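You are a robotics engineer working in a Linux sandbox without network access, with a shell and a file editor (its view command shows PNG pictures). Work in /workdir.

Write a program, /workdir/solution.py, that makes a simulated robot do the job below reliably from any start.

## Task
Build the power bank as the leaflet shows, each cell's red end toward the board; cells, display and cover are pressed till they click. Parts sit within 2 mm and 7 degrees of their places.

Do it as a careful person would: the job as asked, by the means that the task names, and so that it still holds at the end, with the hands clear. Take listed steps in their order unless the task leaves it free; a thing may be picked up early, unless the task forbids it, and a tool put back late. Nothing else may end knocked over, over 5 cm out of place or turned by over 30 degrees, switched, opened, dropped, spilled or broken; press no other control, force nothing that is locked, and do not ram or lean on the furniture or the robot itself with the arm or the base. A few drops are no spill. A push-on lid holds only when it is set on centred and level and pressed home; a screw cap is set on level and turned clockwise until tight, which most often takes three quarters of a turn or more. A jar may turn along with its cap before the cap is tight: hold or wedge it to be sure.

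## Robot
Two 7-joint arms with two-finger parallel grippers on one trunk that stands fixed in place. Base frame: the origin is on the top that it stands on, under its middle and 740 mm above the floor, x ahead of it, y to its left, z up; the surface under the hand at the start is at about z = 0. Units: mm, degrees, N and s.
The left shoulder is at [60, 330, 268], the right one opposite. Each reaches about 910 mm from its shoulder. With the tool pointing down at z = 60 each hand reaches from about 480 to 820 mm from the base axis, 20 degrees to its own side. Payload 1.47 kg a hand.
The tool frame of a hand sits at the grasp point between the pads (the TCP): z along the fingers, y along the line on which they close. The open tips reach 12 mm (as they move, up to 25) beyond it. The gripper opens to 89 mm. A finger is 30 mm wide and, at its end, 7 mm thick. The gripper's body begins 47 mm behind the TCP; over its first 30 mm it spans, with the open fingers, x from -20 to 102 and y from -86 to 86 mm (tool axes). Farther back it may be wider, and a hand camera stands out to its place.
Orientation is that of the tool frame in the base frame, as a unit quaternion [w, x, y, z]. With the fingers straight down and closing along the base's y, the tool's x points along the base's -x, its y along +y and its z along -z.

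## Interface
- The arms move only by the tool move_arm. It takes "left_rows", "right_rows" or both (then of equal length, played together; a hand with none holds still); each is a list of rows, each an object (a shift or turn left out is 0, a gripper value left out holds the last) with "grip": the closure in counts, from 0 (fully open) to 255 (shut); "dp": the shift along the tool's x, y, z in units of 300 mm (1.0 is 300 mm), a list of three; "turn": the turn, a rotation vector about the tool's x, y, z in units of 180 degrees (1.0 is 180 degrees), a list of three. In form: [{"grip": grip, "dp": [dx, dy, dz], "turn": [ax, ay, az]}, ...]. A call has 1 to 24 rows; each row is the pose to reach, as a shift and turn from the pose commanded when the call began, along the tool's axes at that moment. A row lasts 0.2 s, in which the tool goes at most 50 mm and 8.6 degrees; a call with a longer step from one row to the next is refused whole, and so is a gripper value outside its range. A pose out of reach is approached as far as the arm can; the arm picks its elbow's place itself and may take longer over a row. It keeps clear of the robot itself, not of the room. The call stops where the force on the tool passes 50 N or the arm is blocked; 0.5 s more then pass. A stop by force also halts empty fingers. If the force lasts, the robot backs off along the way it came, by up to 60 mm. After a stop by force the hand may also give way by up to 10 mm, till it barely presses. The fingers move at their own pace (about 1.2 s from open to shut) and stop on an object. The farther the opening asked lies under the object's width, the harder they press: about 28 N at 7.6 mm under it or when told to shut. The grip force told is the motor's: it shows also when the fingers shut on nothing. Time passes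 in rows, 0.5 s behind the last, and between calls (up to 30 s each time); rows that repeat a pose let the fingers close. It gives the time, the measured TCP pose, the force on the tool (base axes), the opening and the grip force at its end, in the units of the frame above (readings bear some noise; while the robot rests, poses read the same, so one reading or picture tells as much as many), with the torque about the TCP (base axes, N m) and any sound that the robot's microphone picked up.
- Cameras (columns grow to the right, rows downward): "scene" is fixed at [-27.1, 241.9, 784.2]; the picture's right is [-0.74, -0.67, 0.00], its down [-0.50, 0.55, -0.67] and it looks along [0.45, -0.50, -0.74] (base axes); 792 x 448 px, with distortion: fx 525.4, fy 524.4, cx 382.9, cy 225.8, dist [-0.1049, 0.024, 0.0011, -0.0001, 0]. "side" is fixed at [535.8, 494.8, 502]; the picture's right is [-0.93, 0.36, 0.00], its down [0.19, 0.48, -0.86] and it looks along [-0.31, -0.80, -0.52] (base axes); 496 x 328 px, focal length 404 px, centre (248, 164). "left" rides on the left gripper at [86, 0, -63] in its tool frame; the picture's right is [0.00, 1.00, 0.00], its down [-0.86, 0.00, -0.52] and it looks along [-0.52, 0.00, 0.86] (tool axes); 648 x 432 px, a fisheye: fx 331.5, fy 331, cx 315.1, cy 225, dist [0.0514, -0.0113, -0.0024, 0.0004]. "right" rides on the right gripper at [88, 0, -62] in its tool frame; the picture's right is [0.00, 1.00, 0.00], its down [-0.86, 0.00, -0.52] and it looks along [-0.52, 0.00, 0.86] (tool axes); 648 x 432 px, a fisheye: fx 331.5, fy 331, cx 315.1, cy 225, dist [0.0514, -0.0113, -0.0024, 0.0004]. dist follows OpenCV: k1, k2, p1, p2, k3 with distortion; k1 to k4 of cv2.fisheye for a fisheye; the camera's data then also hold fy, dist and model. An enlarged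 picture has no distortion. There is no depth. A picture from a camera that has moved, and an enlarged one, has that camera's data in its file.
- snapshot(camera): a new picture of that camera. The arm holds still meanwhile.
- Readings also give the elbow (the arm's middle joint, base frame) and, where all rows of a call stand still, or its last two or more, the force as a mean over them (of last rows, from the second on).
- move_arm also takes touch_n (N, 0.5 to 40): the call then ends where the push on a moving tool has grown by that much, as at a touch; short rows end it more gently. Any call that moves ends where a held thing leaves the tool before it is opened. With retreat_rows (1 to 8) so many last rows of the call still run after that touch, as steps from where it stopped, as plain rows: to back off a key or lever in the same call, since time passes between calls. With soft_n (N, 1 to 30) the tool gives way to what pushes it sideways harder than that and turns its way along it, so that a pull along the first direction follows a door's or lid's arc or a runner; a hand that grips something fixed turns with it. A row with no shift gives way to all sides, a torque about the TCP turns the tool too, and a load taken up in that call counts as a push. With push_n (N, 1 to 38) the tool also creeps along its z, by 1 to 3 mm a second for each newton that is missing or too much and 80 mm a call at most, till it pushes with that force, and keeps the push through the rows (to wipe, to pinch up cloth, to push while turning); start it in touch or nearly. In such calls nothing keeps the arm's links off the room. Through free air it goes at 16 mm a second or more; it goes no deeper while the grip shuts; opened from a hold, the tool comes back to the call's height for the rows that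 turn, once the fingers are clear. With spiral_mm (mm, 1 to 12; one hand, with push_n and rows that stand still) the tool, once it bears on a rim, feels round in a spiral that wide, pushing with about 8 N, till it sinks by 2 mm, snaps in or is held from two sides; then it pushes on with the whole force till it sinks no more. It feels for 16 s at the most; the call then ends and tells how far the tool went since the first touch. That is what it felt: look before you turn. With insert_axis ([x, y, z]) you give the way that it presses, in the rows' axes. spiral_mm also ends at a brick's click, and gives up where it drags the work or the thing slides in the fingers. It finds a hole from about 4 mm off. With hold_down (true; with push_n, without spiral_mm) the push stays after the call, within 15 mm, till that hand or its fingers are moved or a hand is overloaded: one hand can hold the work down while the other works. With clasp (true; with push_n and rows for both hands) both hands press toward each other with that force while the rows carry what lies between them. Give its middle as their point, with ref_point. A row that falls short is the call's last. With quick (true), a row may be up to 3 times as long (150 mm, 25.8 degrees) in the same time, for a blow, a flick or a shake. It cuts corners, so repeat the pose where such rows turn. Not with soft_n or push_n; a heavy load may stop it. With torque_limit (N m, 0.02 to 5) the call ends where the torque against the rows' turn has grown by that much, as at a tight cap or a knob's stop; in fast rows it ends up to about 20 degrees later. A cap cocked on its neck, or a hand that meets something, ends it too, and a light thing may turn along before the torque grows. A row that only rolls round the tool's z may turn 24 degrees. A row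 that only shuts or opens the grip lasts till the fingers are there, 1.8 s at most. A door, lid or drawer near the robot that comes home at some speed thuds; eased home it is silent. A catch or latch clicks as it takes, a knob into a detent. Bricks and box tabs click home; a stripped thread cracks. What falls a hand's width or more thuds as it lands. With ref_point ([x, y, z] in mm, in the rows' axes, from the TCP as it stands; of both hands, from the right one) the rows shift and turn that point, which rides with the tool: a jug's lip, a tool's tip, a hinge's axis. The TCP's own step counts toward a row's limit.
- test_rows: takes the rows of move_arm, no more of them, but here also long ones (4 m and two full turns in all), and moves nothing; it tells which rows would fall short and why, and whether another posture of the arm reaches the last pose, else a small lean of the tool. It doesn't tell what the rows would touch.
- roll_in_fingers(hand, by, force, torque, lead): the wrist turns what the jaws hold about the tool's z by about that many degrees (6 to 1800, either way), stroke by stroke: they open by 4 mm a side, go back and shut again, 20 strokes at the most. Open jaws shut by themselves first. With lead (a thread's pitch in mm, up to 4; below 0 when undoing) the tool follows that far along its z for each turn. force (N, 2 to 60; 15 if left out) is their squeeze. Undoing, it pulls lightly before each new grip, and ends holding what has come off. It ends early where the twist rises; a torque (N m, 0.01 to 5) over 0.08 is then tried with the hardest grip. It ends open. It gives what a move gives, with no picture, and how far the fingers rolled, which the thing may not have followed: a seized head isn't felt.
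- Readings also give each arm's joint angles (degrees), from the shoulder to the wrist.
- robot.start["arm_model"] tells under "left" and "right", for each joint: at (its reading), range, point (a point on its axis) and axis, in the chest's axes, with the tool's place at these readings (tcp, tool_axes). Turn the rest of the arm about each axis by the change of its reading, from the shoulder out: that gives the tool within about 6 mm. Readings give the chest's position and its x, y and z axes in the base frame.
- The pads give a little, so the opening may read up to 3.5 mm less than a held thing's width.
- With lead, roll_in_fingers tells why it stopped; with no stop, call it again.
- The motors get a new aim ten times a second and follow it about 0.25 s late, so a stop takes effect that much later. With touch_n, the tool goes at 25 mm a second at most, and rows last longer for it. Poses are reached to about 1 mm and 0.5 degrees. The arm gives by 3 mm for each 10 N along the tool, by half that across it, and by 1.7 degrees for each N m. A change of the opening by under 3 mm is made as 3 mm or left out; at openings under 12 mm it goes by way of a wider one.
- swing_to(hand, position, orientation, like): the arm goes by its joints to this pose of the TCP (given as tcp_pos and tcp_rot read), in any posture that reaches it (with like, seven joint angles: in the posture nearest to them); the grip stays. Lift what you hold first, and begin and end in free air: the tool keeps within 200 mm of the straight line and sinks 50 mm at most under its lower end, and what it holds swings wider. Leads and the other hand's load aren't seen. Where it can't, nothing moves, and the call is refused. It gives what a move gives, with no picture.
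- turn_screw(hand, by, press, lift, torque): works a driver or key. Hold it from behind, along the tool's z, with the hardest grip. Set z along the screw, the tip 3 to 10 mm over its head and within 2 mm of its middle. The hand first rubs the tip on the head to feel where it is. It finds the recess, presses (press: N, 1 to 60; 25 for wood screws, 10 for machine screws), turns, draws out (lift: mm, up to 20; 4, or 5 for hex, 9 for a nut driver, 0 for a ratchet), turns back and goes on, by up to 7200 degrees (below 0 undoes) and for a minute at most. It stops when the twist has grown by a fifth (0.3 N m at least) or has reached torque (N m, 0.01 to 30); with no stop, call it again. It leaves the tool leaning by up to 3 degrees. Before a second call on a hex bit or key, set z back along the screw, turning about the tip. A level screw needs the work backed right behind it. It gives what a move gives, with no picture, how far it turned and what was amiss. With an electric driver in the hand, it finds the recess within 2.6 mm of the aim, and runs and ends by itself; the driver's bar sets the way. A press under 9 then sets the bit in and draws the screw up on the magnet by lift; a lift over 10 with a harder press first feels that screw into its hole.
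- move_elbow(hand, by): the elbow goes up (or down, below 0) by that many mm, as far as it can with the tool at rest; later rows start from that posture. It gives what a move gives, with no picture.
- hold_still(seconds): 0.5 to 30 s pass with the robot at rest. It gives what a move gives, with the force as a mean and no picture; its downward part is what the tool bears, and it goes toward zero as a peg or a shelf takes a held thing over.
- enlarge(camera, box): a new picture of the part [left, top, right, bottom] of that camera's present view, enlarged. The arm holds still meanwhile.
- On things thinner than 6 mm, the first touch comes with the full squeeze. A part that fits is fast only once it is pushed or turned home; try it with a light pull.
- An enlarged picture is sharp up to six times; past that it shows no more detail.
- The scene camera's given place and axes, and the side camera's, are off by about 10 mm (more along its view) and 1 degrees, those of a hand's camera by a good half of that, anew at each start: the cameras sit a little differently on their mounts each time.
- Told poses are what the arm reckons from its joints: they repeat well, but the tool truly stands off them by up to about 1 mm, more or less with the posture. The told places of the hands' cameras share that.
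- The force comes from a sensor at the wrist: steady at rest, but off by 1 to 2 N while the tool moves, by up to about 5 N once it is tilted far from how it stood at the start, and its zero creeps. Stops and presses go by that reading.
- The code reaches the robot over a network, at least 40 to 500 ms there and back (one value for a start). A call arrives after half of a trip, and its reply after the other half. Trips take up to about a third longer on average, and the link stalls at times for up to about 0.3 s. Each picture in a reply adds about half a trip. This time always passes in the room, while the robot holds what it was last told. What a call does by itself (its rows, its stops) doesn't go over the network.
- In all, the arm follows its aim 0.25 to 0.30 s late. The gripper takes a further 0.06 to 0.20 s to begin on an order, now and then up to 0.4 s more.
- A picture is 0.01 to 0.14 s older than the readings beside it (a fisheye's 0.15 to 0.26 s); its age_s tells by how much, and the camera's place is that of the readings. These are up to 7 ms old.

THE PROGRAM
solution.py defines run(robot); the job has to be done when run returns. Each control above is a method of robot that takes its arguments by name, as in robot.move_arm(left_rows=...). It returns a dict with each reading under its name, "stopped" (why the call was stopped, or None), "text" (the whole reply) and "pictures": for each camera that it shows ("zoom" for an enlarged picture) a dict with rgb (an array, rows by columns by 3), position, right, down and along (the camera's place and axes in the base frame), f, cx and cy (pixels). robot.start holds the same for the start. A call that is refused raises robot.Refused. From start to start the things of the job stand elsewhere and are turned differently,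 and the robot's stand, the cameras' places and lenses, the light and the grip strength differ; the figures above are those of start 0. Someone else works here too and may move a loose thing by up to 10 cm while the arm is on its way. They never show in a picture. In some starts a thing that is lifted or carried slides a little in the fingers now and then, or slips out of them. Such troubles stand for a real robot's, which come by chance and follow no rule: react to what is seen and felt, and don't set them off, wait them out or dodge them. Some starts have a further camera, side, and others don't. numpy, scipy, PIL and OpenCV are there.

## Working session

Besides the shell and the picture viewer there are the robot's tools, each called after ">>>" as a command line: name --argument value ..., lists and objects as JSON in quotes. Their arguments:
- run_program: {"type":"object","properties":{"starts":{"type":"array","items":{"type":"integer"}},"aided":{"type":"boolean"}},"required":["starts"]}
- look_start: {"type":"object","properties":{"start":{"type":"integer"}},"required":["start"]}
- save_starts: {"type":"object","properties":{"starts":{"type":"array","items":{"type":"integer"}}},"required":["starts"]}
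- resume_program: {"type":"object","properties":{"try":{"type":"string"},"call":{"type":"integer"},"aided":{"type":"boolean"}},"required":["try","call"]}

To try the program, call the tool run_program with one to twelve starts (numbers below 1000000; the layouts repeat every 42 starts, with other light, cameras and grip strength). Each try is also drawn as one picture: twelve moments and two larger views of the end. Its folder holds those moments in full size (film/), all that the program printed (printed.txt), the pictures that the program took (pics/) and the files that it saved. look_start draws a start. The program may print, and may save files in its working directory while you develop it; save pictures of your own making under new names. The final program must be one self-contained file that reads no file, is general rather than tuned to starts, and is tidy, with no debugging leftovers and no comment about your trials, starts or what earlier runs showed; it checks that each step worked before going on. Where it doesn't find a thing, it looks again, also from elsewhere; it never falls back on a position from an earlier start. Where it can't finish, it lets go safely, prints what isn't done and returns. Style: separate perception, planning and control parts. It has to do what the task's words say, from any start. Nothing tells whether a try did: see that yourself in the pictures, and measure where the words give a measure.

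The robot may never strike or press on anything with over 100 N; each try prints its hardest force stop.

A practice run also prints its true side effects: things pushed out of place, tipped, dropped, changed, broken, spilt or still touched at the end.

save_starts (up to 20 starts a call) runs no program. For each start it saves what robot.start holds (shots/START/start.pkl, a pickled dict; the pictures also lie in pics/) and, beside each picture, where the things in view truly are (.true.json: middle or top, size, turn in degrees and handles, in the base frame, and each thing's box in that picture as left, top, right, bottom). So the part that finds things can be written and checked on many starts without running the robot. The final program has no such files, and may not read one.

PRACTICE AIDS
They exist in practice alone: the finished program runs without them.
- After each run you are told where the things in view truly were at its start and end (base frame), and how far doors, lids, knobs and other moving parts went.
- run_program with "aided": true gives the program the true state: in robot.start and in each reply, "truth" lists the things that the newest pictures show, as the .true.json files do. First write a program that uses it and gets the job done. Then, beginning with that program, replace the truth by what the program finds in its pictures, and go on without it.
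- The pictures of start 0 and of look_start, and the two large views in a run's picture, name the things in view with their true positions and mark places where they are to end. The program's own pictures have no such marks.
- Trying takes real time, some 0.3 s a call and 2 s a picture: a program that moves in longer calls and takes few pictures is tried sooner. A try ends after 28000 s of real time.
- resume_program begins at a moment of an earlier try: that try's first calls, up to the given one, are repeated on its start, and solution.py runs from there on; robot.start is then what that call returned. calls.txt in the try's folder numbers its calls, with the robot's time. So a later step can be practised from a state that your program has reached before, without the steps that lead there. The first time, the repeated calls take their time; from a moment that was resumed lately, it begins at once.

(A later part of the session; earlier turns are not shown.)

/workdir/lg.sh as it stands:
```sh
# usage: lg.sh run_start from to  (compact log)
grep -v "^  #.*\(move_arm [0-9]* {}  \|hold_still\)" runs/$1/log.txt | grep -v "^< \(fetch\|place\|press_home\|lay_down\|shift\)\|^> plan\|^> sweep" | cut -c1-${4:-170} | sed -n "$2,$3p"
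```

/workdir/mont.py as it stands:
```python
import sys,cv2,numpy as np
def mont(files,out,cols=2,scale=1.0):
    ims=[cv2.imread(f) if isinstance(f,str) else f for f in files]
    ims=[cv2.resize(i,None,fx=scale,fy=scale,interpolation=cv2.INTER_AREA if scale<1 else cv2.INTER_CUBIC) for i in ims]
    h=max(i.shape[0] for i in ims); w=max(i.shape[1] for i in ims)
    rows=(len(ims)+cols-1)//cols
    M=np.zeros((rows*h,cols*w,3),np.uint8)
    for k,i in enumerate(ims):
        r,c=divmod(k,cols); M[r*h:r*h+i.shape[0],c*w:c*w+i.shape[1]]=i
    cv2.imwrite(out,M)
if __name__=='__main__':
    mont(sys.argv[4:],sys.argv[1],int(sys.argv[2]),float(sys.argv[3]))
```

```bash
cd /workdir && sh lg.sh 023_start0 1 900 175 | grep -v "scan\|grip \(0\|[0-9]\{2,3\}\) .*F" | grep -n "" | sed -n 28,150p
```

```text
28:  #71 move_arm 3 {'touch_n': 4.0}  [ 210.3 -229.1   40.8] w 35.6 F [ 0.2 -0.2 -0.3]    
29:  fit p29 refit board span 3 q 0.91 n 232 (212.9 -227.6 10.7 | -0.0 -0.0 33.9) d [-0.8  0.5 -0.2 -0.  -0.   0.7]
30:  fit p30 refit case span 3 q 0.64 n 589 (274.9 -187.4 3.6 | -0.1 -0.3 33.4) d [ 1.5  0.2 -0.3 -0.1 -0.3  0.2]
31:  fit p30 refit case span 3 q 0.77 n 589 (275.3 -187.3 3.7 | -1.4 -1.3 33.2) d [ 2.   0.1 -0.2 -1.3 -1.3  0. ]
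32:  fit p30 refit case span 12 q 0.64 n 589 (274.9 -187.4 3.6 | -0.1 -0.3 33.4) d [ 1.5  0.2 -0.3 -0.1 -0.3  0.2]
33:  fit p30 refit case span 12 q 0.90 n 597 (273.7 -188.4 4.0 | -1.6 -2.0 33.2) d [-0.   0.1  0.1 -1.6 -1.9 -0. ]
34:rests_on board [-0.5  0.2  2.2  1.6  2.   0.7] True
35:rests_on board [-0.5  0.2  2.2  1.6  2.   0.7] True
36:> press_home board(212.9 -227.6 10.7 | -0.0 -0.0 33.9)
37:> fetch display
38:< plan 0.3s cost 6 open 35.0 swing False (404.1 85.3 41.2 | -180.0 10.0 -74.5)
39:  fit p31 refit display span 3 q 1.00 n 212 (404.2 87.3 10.6 | 0.0 0.0 -74.5) d [-1.2  0.6 -0.5  0.   0.   0. ]
40:< plan 0.3s cost 6 open 35.0 swing False (404.4 86.6 40.7 | -180.0 10.0 -74.5)
41:  #82 move_arm 10 {'touch_n': 4.0}  [404.8  86.8  40.2] w 35.1 F [ 0.4 -0.4 -0.2]   [ 17  31  32 117 -14  32 131] 
42:> place display
43:  fit p32 refit_held display span 2 q 0.75 n 212 (216.6 -224.7 37.9 | 0.1 0.6 32.2) d [ 0.1 -0.6  1.2  1.5  2.7 -1.6]
44:  fit p33 refit case span 3 q 0.89 n 461 (273.8 -188.6 3.7 | -0.3 -1.2 33.1) d [-0.  -0.3 -0.3 -0.3 -1.2 -0.1]
45:  fit p34 refit_held display span 2 q 0.70 n 212 (217.6 -225.4 25.7 | 0.1 -1.5 33.2) d [-0.1  0.2  0.1  0.8 -0.2 -0.6]
46:  fit p35 refit case span 3 q 0.87 n 459 (273.6 -188.6 3.8 | -0.3 -1.2 33.1) d [-0.2  0.1  0.1 -0.3 -1.2 -0. ]
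47:> lay_down
48:  fit p36 refit_held display span 2 q 0.76 n 212 (217.4 -225.7 25.4 | -0.5 -1.3 33.7) d [-0.4 -0.2 -0.3 -0.6  0.2  0.4]
49:  #95 move_arm 17 {'touch_n': 4.0}  [ 239.  -109.3   30.3] w 24.0 F [ 0.2 -0.5 -0.2]  stopped in row 17 (right hand): the force on the tool change [  8  -6  44 160   9  33   9
50:  fit p37 refit display span 3 q 0.97 n 212 (239.7 -110.5 0.6 | -0.0 0.0 34.5) d [-0.2  0.  -1.1 -0.   0.   1.3]
51:!! display: the fingers have no room at the seat
52:> review
53:  fit p38 refit case span 3 q 0.81 n 673 (273.5 -188.4 3.9 | -0.1 -0.8 33.1) d [-0.   0.2  0.1 -0.1 -0.8  0. ]
54:  fit p38 refit case span 3 q 0.97 n 673 (273.7 -188.4 4.2 | -1.5 -2.0 33.2) d [ 0.2  0.2  0.4 -1.2 -0.7  0.1]
55:< review 0.5s 
56:> fetch display
57:< plan 0.3s cost 6 open 35.0 swing False (240.3 -110.0 30.7 | 180.0 10.0 34.5)
58:  fit p39 refit display span 3 q 0.97 n 212 (239.5 -110.7 0.5 | -0.0 0.0 34.5) d [-0.3 -0.  -0.1 -0.   0.   0. ]
59:< plan 0.2s cost 6 open 35.0 swing False (240.1 -110.2 30.6 | 180.0 10.0 34.5)
60:  #109 move_arm 9 {'touch_n': 4.0}  [ 240.3 -110.5   30.2] w 34.8 F [ 0.2 -0.4 -0.1]   [ 10  -4  40 158  10  35   7] 
61:> place display
62:  fit p40 refit_held display span 2 q 0.65 n 212 (216.5 -225.3 36.6 | -0.8 1.3 32.9) d [-0.3 -0.7  0.5  0.7  3.2 -0.9]
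63:  fit p40 refit_held display span 10 q 0.65 n 212 (216.5 -225.3 36.6 | -0.8 1.3 32.9) d [-0.3 -0.7  0.5  0.7  3.2 -0.9]
64:  fit p41 refit case span 3 q 0.89 n 456 (273.6 -188.6 3.6 | -0.3 -1.2 33.1) d [-0.1 -0.2 -0.6 -0.3 -1.2 -0.1]
65:  fit p42 refit_held display span 2 q 0.75 n 212 (217.6 -225.3 25.2 | 0.2 -1.6 33.0) d [ 1.1  0.2  0.6  0.5 -0.5 -0.7]
66:  fit p43 refit case span 3 q 0.87 n 456 (273.5 -188.4 3.7 | -0.3 -1.2 33.1) d [ 0.   0.3  0.1 -0.3 -1.2  0. ]
67:  #121 move_arm 3 {'touch_n': 4.0}  [ 214.2 -225.    45.7] w 24.0 F [ 0.4  0.  -0.2]    
68:  fit p44 refit display span 3 q 1.00 n 169 (215.9 -225.6 14.4 | -0.0 -0.0 34.2) d [-1.1  0.  -1.  -0.  -0.   0.3]
69:  fit p45 refit case span 3 q 0.88 n 511 (272.9 -188.9 3.4 | -0.2 -1.0 33.3) d [-0.8 -0.1 -0.3 -0.2 -1.   0.2]
70:rests_on display [-0.3  0.3  0.3  0.3  1.   0.1] True
71:rests_on display [-0.3  0.3  0.3  0.3  1.   0.1] True
72:> press_home display(215.9 -225.6 14.4 | -0.0 -0.0 34.2)
73:  #130 move_arm 8 {'touch_n': 14}  [ 207.8 -230.8   48.2] w 0.0 F [ 0.9 -0.6  2.1]  stopped in row 8 (right hand): the force on the tool changed  
74:  #132 move_arm 10 {'touch_n': 22}  [ 207.5 -232.    46.8] w 0.0 F [-0.3 -0.9  2.2] snap stopped in row 9 (right hand): the force on the tool changed [ 15 -35  27 178  22  46 
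75:> fetch cell
76:< plan 0.3s cost 12 open 29.4 swing False (199.8 -352.3 33.0 | 180.0 20.0 13.3)
77:  fit p46 refit cell span 3 q 0.98 n 207 (198.2 -353.1 9.7 | -0.0 -0.0 13.4) d [ 0.2 -0.4 -0.6 -0.  -0.   0. ]
78:< plan 0.3s cost 12 open 29.4 swing False (200.1 -352.7 32.4 | 180.0 20.0 13.4)
79:  #139 move_arm 9 {'touch_n': 4.0}  [ 200.2 -352.9   32.4] w 28.9 F [ 1.2 -0.7  0. ]   [-13 -26  14 177   1  48 -16] 
80:> place cell
81:  fit p47 refit_held cell span 2 q 0.72 n 207 (261.6 -210.7 42.2 | -0.2 -1.0 33.7) d [ 0.2 -1.   0.2 -0.  -0.2  0.2]
82:  fit p48 refit case span 3 q 0.83 n 420 (273.7 -188.5 4.1 | -0.4 -1.5 33.5) d [ 0.9 -0.1  0.7 -0.4 -1.5  0.2]
83:  fit p49 refit_held cell span 2 q 0.74 n 207 (261.3 -209.3 28.5 | -0.6 -1.5 33.2) d [-0.6  0.2  0.  -0.   0.1 -0.1]
84:  fit p50 refit case span 3 q 0.75 n 338 (273.4 -188.6 4.6 | -0.3 -0.8 33.8) d [-0.3  0.1  0.5 -0.3 -0.8  0.3]
85:  fit p50 refit case span 3 q 0.95 n 343 (273.2 -188.5 3.9 | -1.6 -1.9 33.5) d [-0.4  0.2 -0.1 -1.2 -0.4 -0.1]
86:  #151 move_arm 3 {'touch_n': 4.0}  [ 261.8 -206.7   43.6] w 18.1 F [ 0.6 -0.6  1.9]    
87:  fit p51 refit cell span 3 q 0.60 n 186 (259.8 -210.0 19.2 | -0.0 -0.0 33.7) d [-1.7  0.1 -1.5 -0.  -0.   0.2]
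88:  fit p51 refit cell span 3 q 0.99 n 194 (261.9 -208.5 21.8 | -1.6 -2.4 33.7) d [ 0.9  0.1  1.1  0.  -0.5  0.2]
89:  fit p52 refit case span 3 q 0.77 n 506 (273.4 -188.5 4.2 | -0.4 -1.4 33.5) d [ 0.2 -0.   0.3 -0.4 -1.4 -0. ]
90:  fit p52 refit case span 3 q 0.96 n 472 (273.5 -188.5 4.1 | -1.6 -2.0 33.4) d [ 0.2 -0.1  0.2 -0.  -0.1 -0. ]
91:rests_on cell [ 0.7  0.2  6.9  0.  -0.5  0.2] True
92:rests_on cell [ 0.7  0.2  6.9  0.  -0.5  0.2] True
93:> press_home cell(261.9 -208.5 21.8 | -1.6 -2.4 33.7)
94:  #160 move_arm 12 {'touch_n': 15}  [ 260.8 -208.7   47.1] w 0.0 F [ 0.4 -0.6  1.8] snap stopped in row 12 (right hand): the force on the tool change [ 14 -28  27 177  22  29 
95:> fetch cell
96:< plan 0.2s cost 0 open 29.4 swing False (505.6 -305.7 30.6 | -180.0 0.0 86.1)
97:  fit p53 refit cell span 3 q 0.98 n 171 (506.2 -305.4 10.0 | -0.0 0.0 -93.9) d [-0.3  0.6 -0.2  0.   0.  -0. ]
98:< plan 0.2s cost 0 open 29.4 swing False (506.2 -305.4 30.4 | -180.0 -0.0 86.1)
99:  #167 move_arm 9 {'touch_n': 4.0}  [ 506.2 -304.8   32.2] w 29.2 F [ 0.1 -0.2  2.9]   [ -2  16   5 134  -2  30 -81] 
100:> place cell
101:  fit p54 refit_held cell span 2 q 0.73 n 207 (248.9 -191.2 49.6 | -1.5 -1.9 33.3) d [-0.8 -0.7  0.9  0.   0.  -0. ]
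102:  fit p55 refit case span 3 q 0.86 n 242 (274.5 -187.7 2.7 | -0.1 -0.5 33.3) d [ 1.3  0.1 -1.4 -0.1 -0.5 -0.2]
103:  fit p56 refit_held cell span 2 q 0.70 n 207 (250.5 -189.3 34.0 | 0.1 -0.6 33.3) d [-0.   0.1 -0.2 -0.  -0.   0. ]
104:  fit p56 refit_held cell span 10 q 0.70 n 207 (250.5 -189.3 34.0 | 0.1 -0.6 33.3) d [-0.   0.1 -0.2 -0.  -0.   0. ]
105:  fit p57 refit case span 3 q 0.81 n 243 (274.1 -187.3 2.6 | -0.1 -0.5 33.7) d [-0.   0.6 -0.2 -0.1 -0.5  0.4]
106:  fit p57 refit case span 3 q 0.92 n 262 (274.3 -187.4 3.6 | -1.6 -1.8 33.6) d [ 0.1  0.3  0.9 -1.5 -1.2  0.3]
107:  #180 move_arm 4 {'touch_n': 4.0}  [ 249.2 -187.9   47.5] w 18.1 F [ 0.3  0.2 -0.1]    
108:  fit p58 refit cell span 3 q 0.74 n 171 (246.9 -191.6 23.3 | -0.0 -0.0 34.1) d [-3.8  0.1  3.4 -0.  -0.   0.5]
109:  fit p58 refit cell span 3 q 0.90 n 165 (247.8 -191.1 23.7 | -1.6 -3.9 33.9) d [-2.7 -0.   3.9  0.  -2.2  0.2]
110:  fit p59 refit case span 3 q 0.90 n 287 (273.7 -187.5 3.5 | -0.0 -0.4 33.6) d [-0.5  0.3 -0.1 -0.  -0.4  0. ]
111:rests_on cell [-2.7  0.3  9.2 -1.5 -3.6  0.2] True
112:rests_on cell [-2.7  0.3  9.2 -1.5 -3.6  0.2] True
113:> press_home cell(247.8 -191.1 23.7 | -1.6 -3.9 33.9)
114:  #189 move_arm 12 {'touch_n': 15}  [ 251.2 -189.3   47. ] w 0.0 F [1.1 0.1 1.1] snap stopped in row 11 (right hand): the force on the tool change [  9 -28  38 174  32  32 162
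115:> fetch cell
116:< plan 0.0s None
117:< plan 1.2s cost 0 open 29.4 swing False (474.4 -427.9 32.2 | -180.0 -0.0 16.9)
118:  fit p60 refit cell span 3 q 0.98 n 171 (475.2 -429.7 9.7 | -0.0 0.0 -163.1) d [-0.3  1.9 -2.1  0.   0.  -0. ]
119:< plan 1.9s cost 3 open 29.4 swing False (482.9 -427.3 30.1 | -180.0 -0.0 16.9)
120:  #197 move_arm 9 {'touch_n': 4.0}  [ 483.1 -427.2   30.2] w 28.9 F [ 0.5 -0.2  0.2]   [  7  15 -19 136  10  30 -37] 
121:!! cell: the fingers shut at 10 mm, not on the cell
122:> review
123:!! cell: the arm fell short
124:> review
125:  fit p61 refit cell span 3 q 0.00 n 171 (475.2 -429.7 9.7 | 0.0 0.0 -163.1) d [0. 0. 0. 0. 0. 0.]
126:  fit p61 refit cell span 3 q 0.00 n 171 (475.2 -429.7 9.7 | -0.0 0.0 -163.1) d [0. 0. 0. 0. 0. 0.]
127:  fit p61 refit cell span 12 q 0.00 n 171 (477.2 -429.1 9.7 | 0.0 0.0 -163.1) d [-2.  0.  0.  0.  0.  0.]
128:  fit p61 refit cell span 12 q 0.00 n 171 (477.2 -429.1 9.7 | -0.0 0.0 -163.1) d [-2. -0.  0.  0.  0.  0.]
129:  snapshot p62 (490.5 -420.9 111.1 | -179.9 -0.3 56.7)
130:< sweep 0.3s leaflet 0.77 (629.1 -164.5 0.0 | 0.0 0.0 -90.5)
131:< review 0.8s 
132:> fetch cell
133:< plan 0.0s None
134:< plan 1.1s cost 8 open 29.4 swing True (539.2 -436.9 30.4 | -172.0 0.0 -163.0)
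135:  #210 swing_to 0 {}  [335.1 -50.   99.5] w 88.8 F [ 0.8 -0.2 -0.3]   [ 96  -4 -50 143  -5  39   4] [101.  -4. -55. 143.  -6.  39.   4.]
136:  fit p64 refit cell span 3 q 0.81 n 171 (539.9 -439.0 9.9 | 0.0 -0.0 -163.0) d [-0.  -0.6 -0.3  0.  -0.  -0. ]
137:  fit p64 refit cell span 3 q 0.78 n 171 (539.6 -439.1 10.5 | 0.0 -0.9 -163.0) d [ 0.2 -0.6  0.3 -0.  -0.9 -0. ]
138:  fit p64 refit cell span 12 q 0.81 n 171 (539.9 -439.0 9.9 | 0.0 -0.0 -163.0) d [-0.  -0.6 -0.3  0.  -0.  -0. ]
139:  fit p64 refit cell span 12 q 0.78 n 171 (539.6 -439.1 10.5 | 0.0 -0.9 -163.0) d [ 0.2 -0.6  0.3 -0.  -0.9 -0. ]
140:< plan 1.4s cost 8 open 29.4 swing True (539.1 -436.3 30.1 | -172.0 -0.0 -163.0)
141:  #218 swing_to 0 {}  [335.3 -50.  100.4] w 29.2 F [ 0.8 -0.7 -0.6]   [ 92  -4 -46 143  -4  39   4] [101.  -4. -55. 143.  -6.  39.   4.]
142:  fit p65 refit cell span 3 q 0.86 n 171 (539.9 -439.0 9.8 | 0.0 -0.0 -163.0) d [-0.  -0.  -0.1  0.  -0.  -0. ]
143:< plan 1.4s cost 8 open 29.4 swing True (539.1 -436.3 30.1 | -172.0 -0.0 -163.0)
144:  #226 swing_to 0 {}  [335.3 -49.9 100.4] w 29.2 F [ 0.7 -0.2 -0.4]   [ 94  -4 -48 143  -4  40   3] [101.  -4. -55. 143.  -6.  39.   4.]
145:  fit p66 refit cell span 3 q 0.79 n 171 (539.9 -439.1 10.3 | 0.0 -0.0 -163.1) d [ 0.1  0.   0.5  0.  -0.  -0. ]
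146:  fit p66 refit cell span 3 q 0.80 n 171 (539.6 -439.1 10.9 | 0.0 -0.9 -163.1) d [ 0.3 -0.   1.1 -0.  -0.9 -0. ]
147:  fit p66 refit cell span 12 q 0.79 n 171 (539.9 -439.1 10.3 | 0.0 -0.0 -163.1) d [ 0.1  0.   0.5  0.  -0.  -0. ]
148:  fit p66 refit cell span 12 q 0.80 n 171 (539.6 -439.1 10.9 | 0.0 -0.9 -163.1) d [ 0.3 -0.   1.1 -0.  -0.9 -0. ]
149:< plan 1.5s cost 8 open 29.4 swing True (539.0 -436.3 30.6 | -172.0 -0.0 -163.1)
150:  #234 swing_to 0 {}  [334.7 -49.9  99.7] w 29.2 F [ 0.8  0.  -0.5]   [ 91  -4 -46 144  -5  39   4] [101.  -4. -55. 143.  -6.  39.   4.]
```

```bash
cd /workdir && grep -n -B6 "arm fell short" runs/023_start0/log.txt | cut -c1-190; sh lg.sh 023_start0 1 900 175 | grep -v "scan\|grip \(0\|[0-9]\{2,3\}\) .*F\|span 12" | awk '/#234/{f=1} f' | grep -v "fit p[67]. refit cell span 3 q 0.[78]" | head -120
```

```text
299-  #199 move_arm 1 {} grip 171 [ 483.  -427.2   30.3] w 28.9 F [ 0.5 -0.2 -0.3]    
300-!! cell: the fingers shut at 10 mm, not on the cell
301-  #200 move_arm 3 {}  [ 482.9 -427.    65.2] w 28.9 F [ 0.4 -0.2 -0.1]    
302-> review
303-  #201 move_arm 1 {} grip 0 [ 479.4 -418.2   58.5] w 85.6 F [-1.3 15.  -8.4]    
304-  #202 move_arm 6 {}  [ 483.8 -429.9  117.2] w 88.8 F [ 0.4 -0.1 -0.4]    
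305:!! cell: the arm fell short
  #234 swing_to 0 {}  [334.7 -49.9  99.7] w 29.2 F [ 0.8  0.  -0.5]   [ 91  -4 -46 144  -5  39   4] [101.  -4. -55. 143.  -6.  39.   4.]
< plan 1.4s cost 8 open 29.4 swing True (539.2 -436.4 30.2 | -172.0 -0.0 -163.0)
!! cell: no grip of the cell bears a closer look
> review
  fit p68 refit cell span 3 q 0.95 n 171 (539.6 -439.0 9.8 | -0.0 -0.0 -163.0) d [ 0.4 -0.2 -0.1 -0.  -0.  -0. ]
< review 0.4s 
> fetch cell
< plan 0.0s None
< plan 1.4s cost 8 open 29.4 swing True (538.8 -436.3 30.1 | -172.0 -0.0 -163.0)
  #246 swing_to 0 {}  [335.  -49.8 100.6] w 88.3 F [ 0.6 -0.1 -0.7]   [ 96  -4 -50 143  -4  39   3] [101.  -4. -55. 143.  -6.  39.   4.]
< plan 1.4s cost 8 open 29.4 swing True (539.2 -436.4 30.2 | -172.0 -0.0 -163.0)
  #254 swing_to 0 {}  [335.2 -50.  100.2] w 29.2 F [ 0.5 -0.3 -0.3]   [ 91  -4 -45 143  -4  39   4] [101.  -4. -55. 143.  -6.  39.   4.]
< plan 1.3s cost 8 open 29.4 swing True (539.1 -436.3 30.3 | -172.0 -0.0 -163.0)
  #262 swing_to 0 {}  [335.  -50.3 100. ] w 29.2 F [ 0.4 -0.1 -0.7]   [ 96  -4 -51 143  -5  39   4] [101.  -4. -55. 143.  -6.  39.   4.]
< plan 1.3s cost 8 open 29.4 swing True (539.0 -436.3 30.3 | -172.0 -0.0 -163.0)
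  #270 swing_to 0 {}  [334.8 -49.4  99.9] w 29.2 F [ 0.6 -0.7 -0.4]   [ 92  -4 -46 143  -4  39   4] [101.  -4. -55. 143.  -6.  39.   4.]
< plan 1.4s cost 8 open 29.4 swing True (539.2 -436.3 30.2 | -172.0 -0.0 -163.1)
!! cell: no grip of the cell bears a closer look
> review
< review 0.5s 
> fetch cell
< plan 0.0s None
< plan 1.4s cost 8 open 29.4 swing True (539.1 -436.6 30.9 | -172.0 -0.0 -163.0)
  #281 swing_to 0 {}  [334.7 -50.2  99.8] w 88.3 F [ 0.4 -0.5 -0.4]   [ 89  -4 -43 143  -4  39   3] [101.  -4. -55. 143.  -6.  39.   4.]
< plan 1.4s cost 8 open 29.4 swing True (539.2 -436.2 30.3 | -172.0 -0.0 -163.0)
  #289 swing_to 0 {}  [334.7 -49.6  99.5] w 29.2 F [ 0.5 -0.4 -0.5]   [ 96  -4 -50 143  -5  39   4] [101.  -4. -55. 143.  -6.  39.   4.]
< plan 1.4s cost 8 open 29.4 swing True (539.1 -436.2 30.3 | -172.0 -0.0 -163.1)
  #297 swing_to 0 {}  [334.8 -50.   99.9] w 29.2 F [ 0.7 -0.7 -0.1]   [ 91  -4 -46 143  -4  39   3] [101.  -4. -55. 143.  -6.  39.   4.]
< plan 1.5s cost 8 open 29.4 swing True (539.3 -436.1 30.1 | -172.0 -0.0 -163.0)
  #305 swing_to 0 {}  [334.7 -50.5  99.9] w 29.2 F [ 0.5 -0.6 -0.6]   [ 93  -4 -47 143  -5  39   4] [101.  -4. -55. 143.  -6.  39.   4.]
< plan 1.5s cost 8 open 29.4 swing True (539.1 -436.4 30.2 | -172.0 -0.0 -163.0)
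!! cell: no grip of the cell bears a closer look
> review
  fit p78 refit cell span 3 q 0.99 n 171 (539.8 -439.2 9.9 | -0.0 0.0 -163.1) d [ 0.2 -0.  -0.   0.   0.  -0. ]
< review 1.3s 
> fetch cell
< plan 0.0s None
< plan 0.4s cost 8 open 29.4 swing False (538.9 -436.4 30.1 | -172.0 0.0 -163.1)
< plan 0.5s cost 8 open 29.4 swing False (539.0 -436.3 30.1 | -172.0 -0.0 -163.0)
  #321 move_arm 9 {'touch_n': 4.0}  [ 539.7 -435.5   31.2] w 28.9 F [ 0.4 -0.7 -0.2]   [ 43  35 -52 126  37  34 128] 
> place cell
!! cell: the cell slipped out of the fingers
> review
  snapshot p80 (407.9 -402.1 111.1 | -180.0 0.0 -150.5)
< sweep 0.3s leaflet 0.77 (629.1 -164.5 0.0 | 0.0 0.0 -90.5)
  fit p82 refit cell span 3 q 0.94 n 171 (361.6 -451.8 10.0 | -0.0 0.0 -157.5) d [-1.6 -5.8  4.2 -0.   0.  -1.7]
  fit p83 refit cell span 3 q 0.94 n 171 (416.4 -403.1 9.5 | 0.0 -0.0 -158.8) d [-0.   0.  -0.1  0.  -0.  -0. ]
< review 0.8s 
> fetch cell
< plan 0.7s cost 0 open 29.4 swing True (416.4 -403.1 29.9 | -180.0 -0.0 -158.8)
  #335 swing_to 0 {}  [335.  -49.9 100.4] w 88.3 F [ 0.5 -0.6 -0.3]   [-34 -14  80 143  21  42 -16] [-36. -16.  82. 142.  24.  42. -18.]
  fit p84 refit cell span 3 q 0.69 n 171 (416.5 -403.4 9.9 | 0.0 -0.0 -158.8) d [ 0.   0.3  0.4  0.  -0.  -0. ]
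  fit p84 refit cell span 3 q 0.68 n 171 (416.1 -403.6 10.8 | -0.0 -1.1 -158.6) d [ 0.5  0.4  1.3 -0.  -1.1  0.1]
  fit p85 refit cell span 3 q 0.97 n 171 (361.7 -452.1 10.2 | 0.0 0.0 -157.5) d [0.1 0.4 0.2 0.  0.  0. ]
< plan 0.3s cost 0 open 29.4 swing False (416.5 -403.4 30.3 | -180.0 -0.0 -158.8)
  #343 move_arm 9 {'touch_n': 4.0}  [ 416.5 -404.1   30.7] w 29.2 F [ 0.5 -0.8 -0.3]   [-105  -39   99  146   60   45  105] 
> place cell
  fit p86 refit_held cell span 2 q 0.72 n 207 (322.1 -170.3 44.0 | 0.0 -0.6 33.8) d [ 0.3 -0.8  0.4  0.  -0.4 -0.1]
  fit p87 refit case span 3 q 0.90 n 196 (273.4 -188.0 4.8 | -0.1 -0.7 33.3) d [-0.6 -0.3  1.3 -0.1 -0.7 -0.3]
  fit p88 refit_held cell span 2 q 0.78 n 207 (320.9 -169.4 30.4 | 0.2 -1.1 33.4) d [-0.2 -0.  -0.2  0.  -0.1  0.2]
  fit p89 refit case span 3 q 0.88 n 212 (273.4 -188.1 5.2 | -0.1 -0.4 33.2) d [ 0.  -0.1  0.4 -0.1 -0.4 -0.1]
  #356 move_arm 3 {'touch_n': 4.0}  [ 322.1 -169.5   43.4] w 18.1 F [ 1.4 -0.4 -0.2]    
  fit p90 refit cell span 3 q 1.00 n 153 (322.5 -170.4 22.8 | 0.0 -0.0 32.9) d [ 0.9 -1.   0.   0.  -0.  -0.3]
  fit p91 refit case span 3 q 0.97 n 255 (274.0 -188.5 4.1 | -0.0 0.1 33.0) d [ 0.2 -0.6 -1.1 -0.   0.1 -0.1]
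rests_on cell [ 0.5 -0.3  7.6  0.  -0.1 -0.1] True
rests_on cell [ 0.5 -0.3  7.6  0.  -0.1 -0.1] True
> press_home cell(322.5 -170.4 22.8 | 0.0 -0.0 32.9)
  #365 move_arm 12 {'touch_n': 15}  [ 323.  -170.4   47. ] w 0.0 F [ 0.1 -0.8  0.9] snap stopped in row 12 (right hand): the force on the tool change [-29 -18  67 160  32  31 
> fetch cell
< plan 0.0s None
> shift cell(361.7 -452.1 10.2 | 0.0 0.0 -157.5)
< plan 0.2s cost 23 open 29.4 swing False (366.9 -443.8 31.4 | 165.0 -0.0 22.5)
  fit p92 refit cell span 3 q 0.89 n 171 (362.2 -452.4 10.1 | 0.0 0.0 -157.4) d [-0.4  0.4 -0.2  0.   0.   0.1]
< plan 0.2s cost 23 open 29.4 swing False (367.4 -444.1 31.3 | 165.0 -0.0 22.6)
  #372 move_arm 9 {'touch_n': 4.0}  [ 368.3 -443.9   31.5] w 28.9 F [ 0.1 -1.  -0.7]   [-88 -12  75 166  -6   9 -28] 
> lay_down
  fit p93 refit_held cell span 2 q 0.71 n 207 (362.4 -453.7 31.7 | 15.1 -0.1 -157.6) d [-0.6  0.8 -0.4 -0.  -0.2  0. ]
!! cell: the cell slipped out of the fingers
> review
  snapshot p94 (353.1 -292.2 110.7 | -180.0 0.1 7.2)
< sweep 0.4s leaflet 0.77 (629.1 -164.5 0.0 | 0.0 0.0 -90.5)
< review 0.7s 
> fetch cell
< plan 0.0s None
> shift cell(367.5 -492.1 7.2 | 0.1 -2.1 175.8)
< plan 0.3s None
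< plan 0.3s None
> shift cell(367.5 -492.1 7.2 | 0.1 -2.1 175.8)
< plan 0.3s None
!! cell: there is no way to take the cell
> review
  fit p96 refit cell span 3 q 0.57 n 171 (369.2 -488.5 10.2 | 0.0 0.0 178.8) d [-1.5 -3.7  3.  -0.   0.   3. ]
  fit p96 refit cell span 3 q 0.71 n 171 (369.6 -487.4 11.5 | 0.0 2.1 -179.6) d [-1.6 -4.8  4.3 -0.   4.2  4.6]
< review 0.4s 
> fetch cell
< plan 0.0s None
> shift cell(369.6 -487.4 11.5 | 0.0 2.1 -179.6)
< plan 0.3s cost 41 open 76.0 swing True (368.9 -474.8 29.4 | 177.6 30.0 89.2)
  #388 swing_to 0 {}  [335.  -50.  100.5] w 88.8 F [ 0.6 -0.9 -0.7]   [-34 -14  80 142  20  42 -15] [-36. -16.  82. 142.  24.  42. -18.]
  fit p97 refit cell span 3 q 0.68 n 171 (369.0 -488.2 9.9 | -0.0 0.0 178.8) d [ 0.6  0.8 -1.6 -0.   0.  -1.6]
  fit p97 refit cell span 3 q 0.68 n 171 (369.0 -488.2 9.9 | -0.0 0.2 179.1) d [ 0.7  0.8 -1.6 -0.  -1.8 -1.3]
< plan 2.2s cost 53 open 76.0 swing True (369.3 -470.8 27.1 | -180.0 -50.0 -91.2)
  #394 swing_to 0 {}  [334.9 -49.8 100.2] w 75.9 F [ 0.5 -0.6 -0.8]   [ 65  -3 -20 143  -1  39   1] [ 66.  -3. -20. 143.  -1.  39.   1.]
  fit p98 refit cell span 3 q 0.70 n 171 (369.0 -488.1 10.1 | 0.0 0.0 178.9) d [-0.1 -0.1  0.2  0.   0.   0.1]
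  fit p98 refit cell span 3 q 0.70 n 171 (369.2 -487.9 10.7 | 0.0 1.8 179.5) d [-0.2 -0.3  0.8 -0.   1.8  0.7]
< plan 1.7s cost 52 open 76.0 swing False (369.3 -473.6 27.3 | -180.0 -50.0 -91.1)
  #400 move_arm 9 {'touch_n': 4.0}  [ 369.4 -474.2   27. ] w 75.9 F [ 1.  -0.3 -0.3]   [ 35  14 -35 152 -70  46 156] 
> lay_down
  fit p99 refit_held cell span 2 q 0.56 n 171 (369.1 -488.1 30.1 | -0.1 -0.3 178.9) d [-0.1  0.5 -2.  -0.  -0.5  0. ]
  fit p99 refit_held cell span 10 q 0.56 n 171 (369.1 -488.1 30.1 | -0.1 -0.4 178.9) d [-0.1  0.5 -2.  -0.  -0.5  0. ]
  #406 move_arm 17 {'touch_n': 4.0}  [ 379.6 -275.6   33.8] w 64.8 F [ 0.4 -0.1  0. ]  stopped in row 15 (right hand): the force on the tool change [ 50  19 -16 138 -40  62 15
  fit p100 refit cell span 3 q 0.00 n 171 (379.9 -290.1 14.9 | 0.0 0.0 -179.5) d [0. 0. 0. 0. 0. 0.]
  fit p100 refit cell span 3 q 0.00 n 171 (379.9 -290.1 14.9 | 0.1 -0.1 -179.5) d [0. 0. 0. 0. 0. 0.]
> fetch cell
< plan 0.4s cost 0 open 29.4 swing True (378.9 -264.6 31.1 | 180.0 -1.1 -2.2)
  #412 swing_to 0 {}  [335.2 -49.6 100.5] w 69.1 F [ 0.  -0.9 -0.5]   [ 47  -2  -1 143   0  39   1] [ 30.  -3.  15. 143.   1.  39.  -1.]
  fit p101 refit cell span 3 q 1.00 n 171 (379.5 -265.1 9.9 | -0.0 0.0 177.7) d [-0.2  0.5 -0.8 -0.   0.  -0.1]
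  fit p102 refit cover span 3 q 0.89 n 358 (408.0 -146.2 3.6 | 0.0 0.0 -94.7) d [-0.3  0.5 -0.4  0.   0.   0.1]
< plan 0.6s cost 0 open 29.4 swing False (379.5 -265.1 30.3 | -180.0 -0.0 -2.3)
  #419 move_arm 9 {'touch_n': 4.0}  [ 379.  -265.2   30.2] w 29.2 F [ 0.3 -0.5 -0.6]   [ 26  -2 -15 159  -1  23  14] 
```

```bash
cd /workdir && sh lg.sh 023_start2 1 900 165 | grep -v "scan\|grip \(0\|[0-9]\{2,3\}\) .*F\|span 12" > tmp/l.txt; grep -n "^!!" tmp/l.txt; n=$(grep -n "no way to take" tmp/l.txt | cut -d: -f1); sed -n "$((n-8)),$((n+9))p" tmp/l.txt; echo ...; awk '/fetch cover/{f=1} f' tmp/l.txt | head -60
```

```text
118:!! cell: there is no way to take the cell
165:!! cover: the cover does not go down into its seat
190:!! The power bank is built.
  #195 move_arm 12 {'touch_n': 15}  [279.4 -82.9  45.4] w 0.0 F [0.1 0.7 1.6] snap stopped in row 11 (right hand): the force on the tool change [ -4  -7  55 158  11 
> fetch cell
< plan 0.0s None
> shift cell(414.3 -282.2 0.2 | 0.0 1.6 164.4)
< plan 0.3s None
< plan 0.3s None
> shift cell(414.3 -282.2 0.2 | 0.0 1.6 164.4)
< plan 0.3s None
!! cell: there is no way to take the cell
> review
  fit p66 refit cell span 3 q 0.06 n 171 (413.0 -288.6 -1.1 | -0.0 0.0 -177.9) d [-0.4  6.5 -1.3 -0.   0.  17.7]
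  fit p66 refit cell span 3 q 0.00 n 171 (413.4 -282.7 0.2 | 0.0 1.6 164.4) d [0.7 0.7 0.  0.  0.  0. ]
< review 0.5s 
> fetch cell
< plan 0.2s cost 0 open 29.4 swing False (411.4 -275.1 29.5 | 180.0 -0.0 -16.4)
  fit p67 refit cell span 3 q 0.91 n 171 (411.4 -274.8 8.7 | -0.0 0.0 163.6) d [ 0.1 -0.3 -0.3 -0.   0.   0. ]
< plan 0.2s cost 0 open 29.4 swing False (411.4 -274.8 29.2 | -180.0 -0.0 -16.4)
  #206 move_arm 9 {'touch_n': 4.0}  [ 411.8 -275.1   29.3] w 28.8 F [ 0.  -0.1  0.5]   [-16   4  24 152  -4  24  28] 
...
> fetch cover
< plan 0.2s cost 0 open 58.0 swing False (473.3 -151.8 29.8 | 180.0 -0.0 -87.7)
  fit p74 refit cover span 3 q 0.92 n 358 (473.2 -150.5 3.1 | -0.0 -0.0 -87.6) d [-1.3 -0.  -0.2 -0.  -0.   0.1]
< plan 0.2s cost 0 open 58.0 swing False (473.2 -150.5 29.6 | 180.0 -0.0 -87.6)
  #234 move_arm 9 {'touch_n': 4.0}  [ 473.4 -150.8   29.5] w 58.0 F [-0.1 -0.1  0.2]   [-15  22  38 132 -25  33 129] 
> place cover
  fit p75 refit_held cover span 2 q 0.71 n 358 (300.1 -178.7 36.7 | 0.5 2.8 160.2) d [-0.5 -0.6 -0.3 -0.5  0.6  0. ]
  fit p76 refit case span 3 q 0.51 n 171 (324.5 -109.2 2.6 | 0.1 0.2 160.6) d [ 0.2 -2.4 -0.2  0.1  0.2  0.3]
  fit p76 refit case span 3 q 0.99 n 93 (324.7 -107.9 -1.1 | 1.1 1.3 160.4) d [ 0.6 -3.8 -3.8  0.2 -0.9  0.1]
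  fit p77 refit_held cover span 2 q 0.80 n 358 (324.6 -108.4 18.2 | 1.5 1.2 160.5) d [-0.4  0.4 -0.2  0.4 -0.1 -0. ]
  #246 move_arm 4 {'touch_n': 4.0}  [ 323.8 -106.1   41.2] w 46.8 F [-0.1 -0.2  2.1]  stopped in row 3 (right hand): the force on the tool changed  
  fit p78 refit_held cover span 2 q 0.80 n 358 (324.0 -107.3 17.7 | 1.5 1.2 160.0) d [ 0.2 -0.5 -0.1 -0.1  0.1  0.1]
  #251 move_arm 3 {'touch_n': 4.0}  [ 323.3 -106.5   41. ] w 46.8 F [0.1 0.3 1.4]  stopped in row 3 (right hand): the force on the tool changed  
  fit p79 refit_held cover span 2 q 0.80 n 358 (323.6 -108.8 18.0 | 1.6 1.1 160.1) d [ 0.4  0.1 -0.2  0.1 -0.1 -0. ]
  #256 move_arm 3 {'touch_n': 4.0}  [ 324.1 -106.5   41.1] w 46.8 F [-0.3 -0.3  1.5]  stopped in row 3 (right hand): the force on the tool changed  
> lay_down
  fit p80 refit_held cover span 2 q 0.80 n 358 (325.0 -107.3 14.4 | 1.0 1.2 160.1) d [-0.2  0.1  0.3 -0.  -0.   0. ]
  #261 move_arm 17 {'touch_n': 4.0}  [200.5 -50.4  29.1] w 46.8 F [-0.6  0.2  0.9]  stopped in row 17 (right hand): the force on the tool change [-18 -51  91 154  71
  fit p81 refit cover span 3 q 0.68 n 358 (201.3 -49.4 2.1 | -0.0 0.0 -110.1) d [-0.6  0.8  0.  -0.   0.   0.2]
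  fit p81 refit cover span 3 q 0.91 n 358 (200.8 -49.3 1.1 | -1.5 1.2 -110.3) d [-0.5  0.4 -1.  -1.4  1.1  0.1]
!! cover: the cover does not go down into its seat
> review
  fit p82 refit case span 3 q 0.52 n 322 (329.1 -104.7 -1.7 | 0.1 0.2 160.1) d [-3.2 -4.4 -0.6  0.1  0.2 -0.2]
  fit p82 refit case span 3 q 0.78 n 304 (324.8 -108.2 4.7 | -1.5 -0.3 160.6) d [-0.4  0.4  5.7 -2.7 -1.6  0.2]
< review 0.6s 
> fetch cover
< plan 0.2s cost 0 open 58.0 swing False (201.3 -50.1 27.5 | 178.5 1.2 -110.3)
  fit p83 refit cover span 3 q 0.70 n 358 (201.1 -49.4 2.1 | -0.0 0.0 -110.1) d [-0.   0.3  1.  -0.   0.   0.2]
  fit p83 refit cover span 3 q 0.89 n 358 (200.7 -49.2 0.9 | -1.5 1.2 -110.3) d [-0.  -0.1 -0.1  0.   0.   0. ]
  fit p84 refit case span 3 q 0.41 n 264 (326.8 -105.9 4.6 | -0.2 0.2 160.3) d [-1.1 -2.9 -0.1 -0.2  0.2 -0.2]
  fit p84 refit case span 3 q 0.42 n 265 (327.6 -105.5 3.4 | -1.8 0.5 160.3) d [-1.7 -3.5 -1.4 -0.3  0.8 -0.3]
< plan 0.2s cost 0 open 58.0 swing False (201.2 -50.0 27.4 | 178.5 1.2 -110.3)
  #276 move_arm 9 {'touch_n': 4.0}  [201.4 -50.2  26.8] w 58.0 F [-0.3 -0.2  0.3]   [-19 -49  91 155  73  54 122] 
> place cover
  fit p85 refit_held cover span 2 q 0.72 n 358 (302.2 -175.3 35.2 | -0.2 0.2 160.4) d [ 0.6 -0.3  0.2  1.8 -0.  -0. ]
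  fit p86 refit case span 3 q 0.54 n 155 (326.1 -105.8 4.1 | 0.1 0.2 160.2) d [ 0.6 -2.2  0.   0.1  0.2 -0.2]
  fit p86 refit case span 3 q 0.49 n 168 (325.1 -111.0 11.3 | -0.9 1.8 159.8) d [-0.2  2.8  7.3  1.   1.9 -0.5]
  fit p87 refit_held cover span 2 q 0.78 n 358 (324.7 -105.0 23.7 | -1.4 1.6 160.2) d [-0.  -0.  -0.3 -0.1 -0.1 -0. ]
  #288 move_arm 3 {'touch_n': 4.0}  [ 325.2 -106.5   41.1] w 47.2 F [0.1 0.3 0.1]    
  fit p88 refit cover span 3 q 0.74 n 358 (326.0 -105.1 15.6 | -0.0 0.0 159.2) d [-0.1 -0.5  0.3 -0.   0.  -0.6]
  fit p88 refit cover span 3 q 0.90 n 358 (325.9 -105.3 13.7 | -0.7 2.2 159.6) d [ 0.  -0.3 -1.5  0.4  0.4 -0.2]
rests_on cover [ 0.  -0.3 -0.2  0.4  0.4 -0.2] True
rests_on cover [ 0.  -0.3 -0.2  0.4  0.4 -0.2] True
> press_home cover(325.9 -105.3 13.7 | -0.7 2.2 159.6)
  #296 move_arm 11 {'touch_n': 24}  [ 325.8 -105.7   50.5] w 0.0 F [-0.5  0.5  0.9] snap stopped in row 11 (right hand): the force on the tool change [   4   -4   37
!! The power bank is built.
```

```bash
cd /workdir && grep "refit case" runs/023_start2/log.txt | tail -24 | cut -c1-110; python3 tmp/fits.py full 023_start2 71 73 76 82 84 86
```

```text
  fit p65 refit case span 3 q 0.77 n 310 (323.5 -111.5 2.4 | -0.0 0.8 160.2) d [-0.2  0.3 -0.3 -0.   0.8 -0.2]
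  fit p65 refit case span 3 q 0.89 n 308 (323.2 -111.4 2.4 | -0.1 1.9 160.3) d [ 0.1  0.3 -0.2 -0.1  1.7 -0.1]
  fit p69 refit case span 3 q 0.74 n 260 (324.0 -111.5 2.9 | -0.0 0.6 160.4) d [-0.8 -0.2  0.4 -0.   0.6  0.1]
  fit p69 refit case span 3 q 0.84 n 273 (323.7 -111.5 2.8 | 0.6 2.1 160.2) d [-0.6 -0.1  0.3  0.6  0.3 -0.1]
  fit p71 refit case span 3 q 0.62 n 238 (324.1 -111.3 2.9 | -0.0 0.6 160.3) d [-0.3 -0.3  0.1 -0.   0.6  0.1]
  fit p71 refit case span 3 q 0.81 n 207 (323.9 -111.3 2.8 | 1.2 2.4 160.1) d [-0.1 -0.2  0.   0.6  0.3 -0.1]
  fit p71 refit case span 12 q 0.62 n 238 (324.1 -111.3 2.9 | -0.0 0.6 160.3) d [-0.3 -0.3  0.1 -0.   0.6  0.1
  fit p71 refit case span 12 q 0.81 n 207 (323.9 -111.3 2.8 | 1.2 2.4 160.1) d [-0.1 -0.2  0.   0.6  0.3 -0.1]
  fit p73 refit case span 3 q 0.80 n 226 (323.2 -111.2 2.5 | 0.0 0.7 160.3) d [ 0.7  0.1 -0.3  0.   0.7  0.2]
  fit p73 refit case span 3 q 0.93 n 201 (323.9 -111.5 2.8 | 0.9 2.2 160.3) d [ 0.   0.2 -0.1 -0.2 -0.2  0.1]
  fit p76 refit case span 3 q 0.51 n 171 (324.5 -109.2 2.6 | 0.1 0.2 160.6) d [ 0.2 -2.4 -0.2  0.1  0.2  0.3]
  fit p76 refit case span 3 q 0.99 n 93 (324.7 -107.9 -1.1 | 1.1 1.3 160.4) d [ 0.6 -3.8 -3.8  0.2 -0.9  0.1]
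  fit p82 refit case span 3 q 0.52 n 322 (329.1 -104.7 -1.7 | 0.1 0.2 160.1) d [-3.2 -4.4 -0.6  0.1  0.2 -0.2]
  fit p82 refit case span 3 q 0.78 n 304 (324.8 -108.2 4.7 | -1.5 -0.3 160.6) d [-0.4  0.4  5.7 -2.7 -1.6  0.2
  fit p82 refit case span 12 q 0.52 n 322 (329.2 -104.7 -1.8 | 0.1 0.2 160.1) d [-3.2 -4.5 -0.7  0.1  0.2 -0.2
  fit p82 refit case span 12 q 0.67 n 327 (331.8 -103.4 -5.1 | -0.9 -0.3 160.6) d [-5.1 -6.7 -4.  -2.1 -1.6  0
  fit p84 refit case span 3 q 0.41 n 264 (326.8 -105.9 4.6 | -0.2 0.2 160.3) d [-1.1 -2.9 -0.1 -0.2  0.2 -0.2]
  fit p84 refit case span 3 q 0.42 n 265 (327.6 -105.5 3.4 | -1.8 0.5 160.3) d [-1.7 -3.5 -1.4 -0.3  0.8 -0.3]
  fit p84 refit case span 12 q 0.89 n 125 (325.8 -108.5 4.7 | -0.2 0.2 160.3) d [-1.  -0.1  0.  -0.2  0.2 -0.3
  fit p84 refit case span 12 q 0.68 n 196 (326.0 -108.1 4.1 | -1.9 -0.1 160.4) d [-1.1 -0.5 -0.6 -0.4  0.2 -0.
  fit p86 refit case span 3 q 0.54 n 155 (326.1 -105.8 4.1 | 0.1 0.2 160.2) d [ 0.6 -2.2  0.   0.1  0.2 -0.2]
  fit p86 refit case span 3 q 0.49 n 168 (325.1 -111.0 11.3 | -0.9 1.8 159.8) d [-0.2  2.8  7.3  1.   1.9 -0.5
  fit p86 refit case span 12 q 0.54 n 155 (326.1 -105.8 4.1 | 0.1 0.2 160.2) d [ 0.6 -2.2 -0.   0.1  0.2 -0.2]
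  fit p86 refit case span 12 q 0.62 n 139 (326.1 -105.5 4.2 | -1.1 1.8 159.7) d [ 0.7 -2.5 -0.   0.8  1.9 -0.6
```

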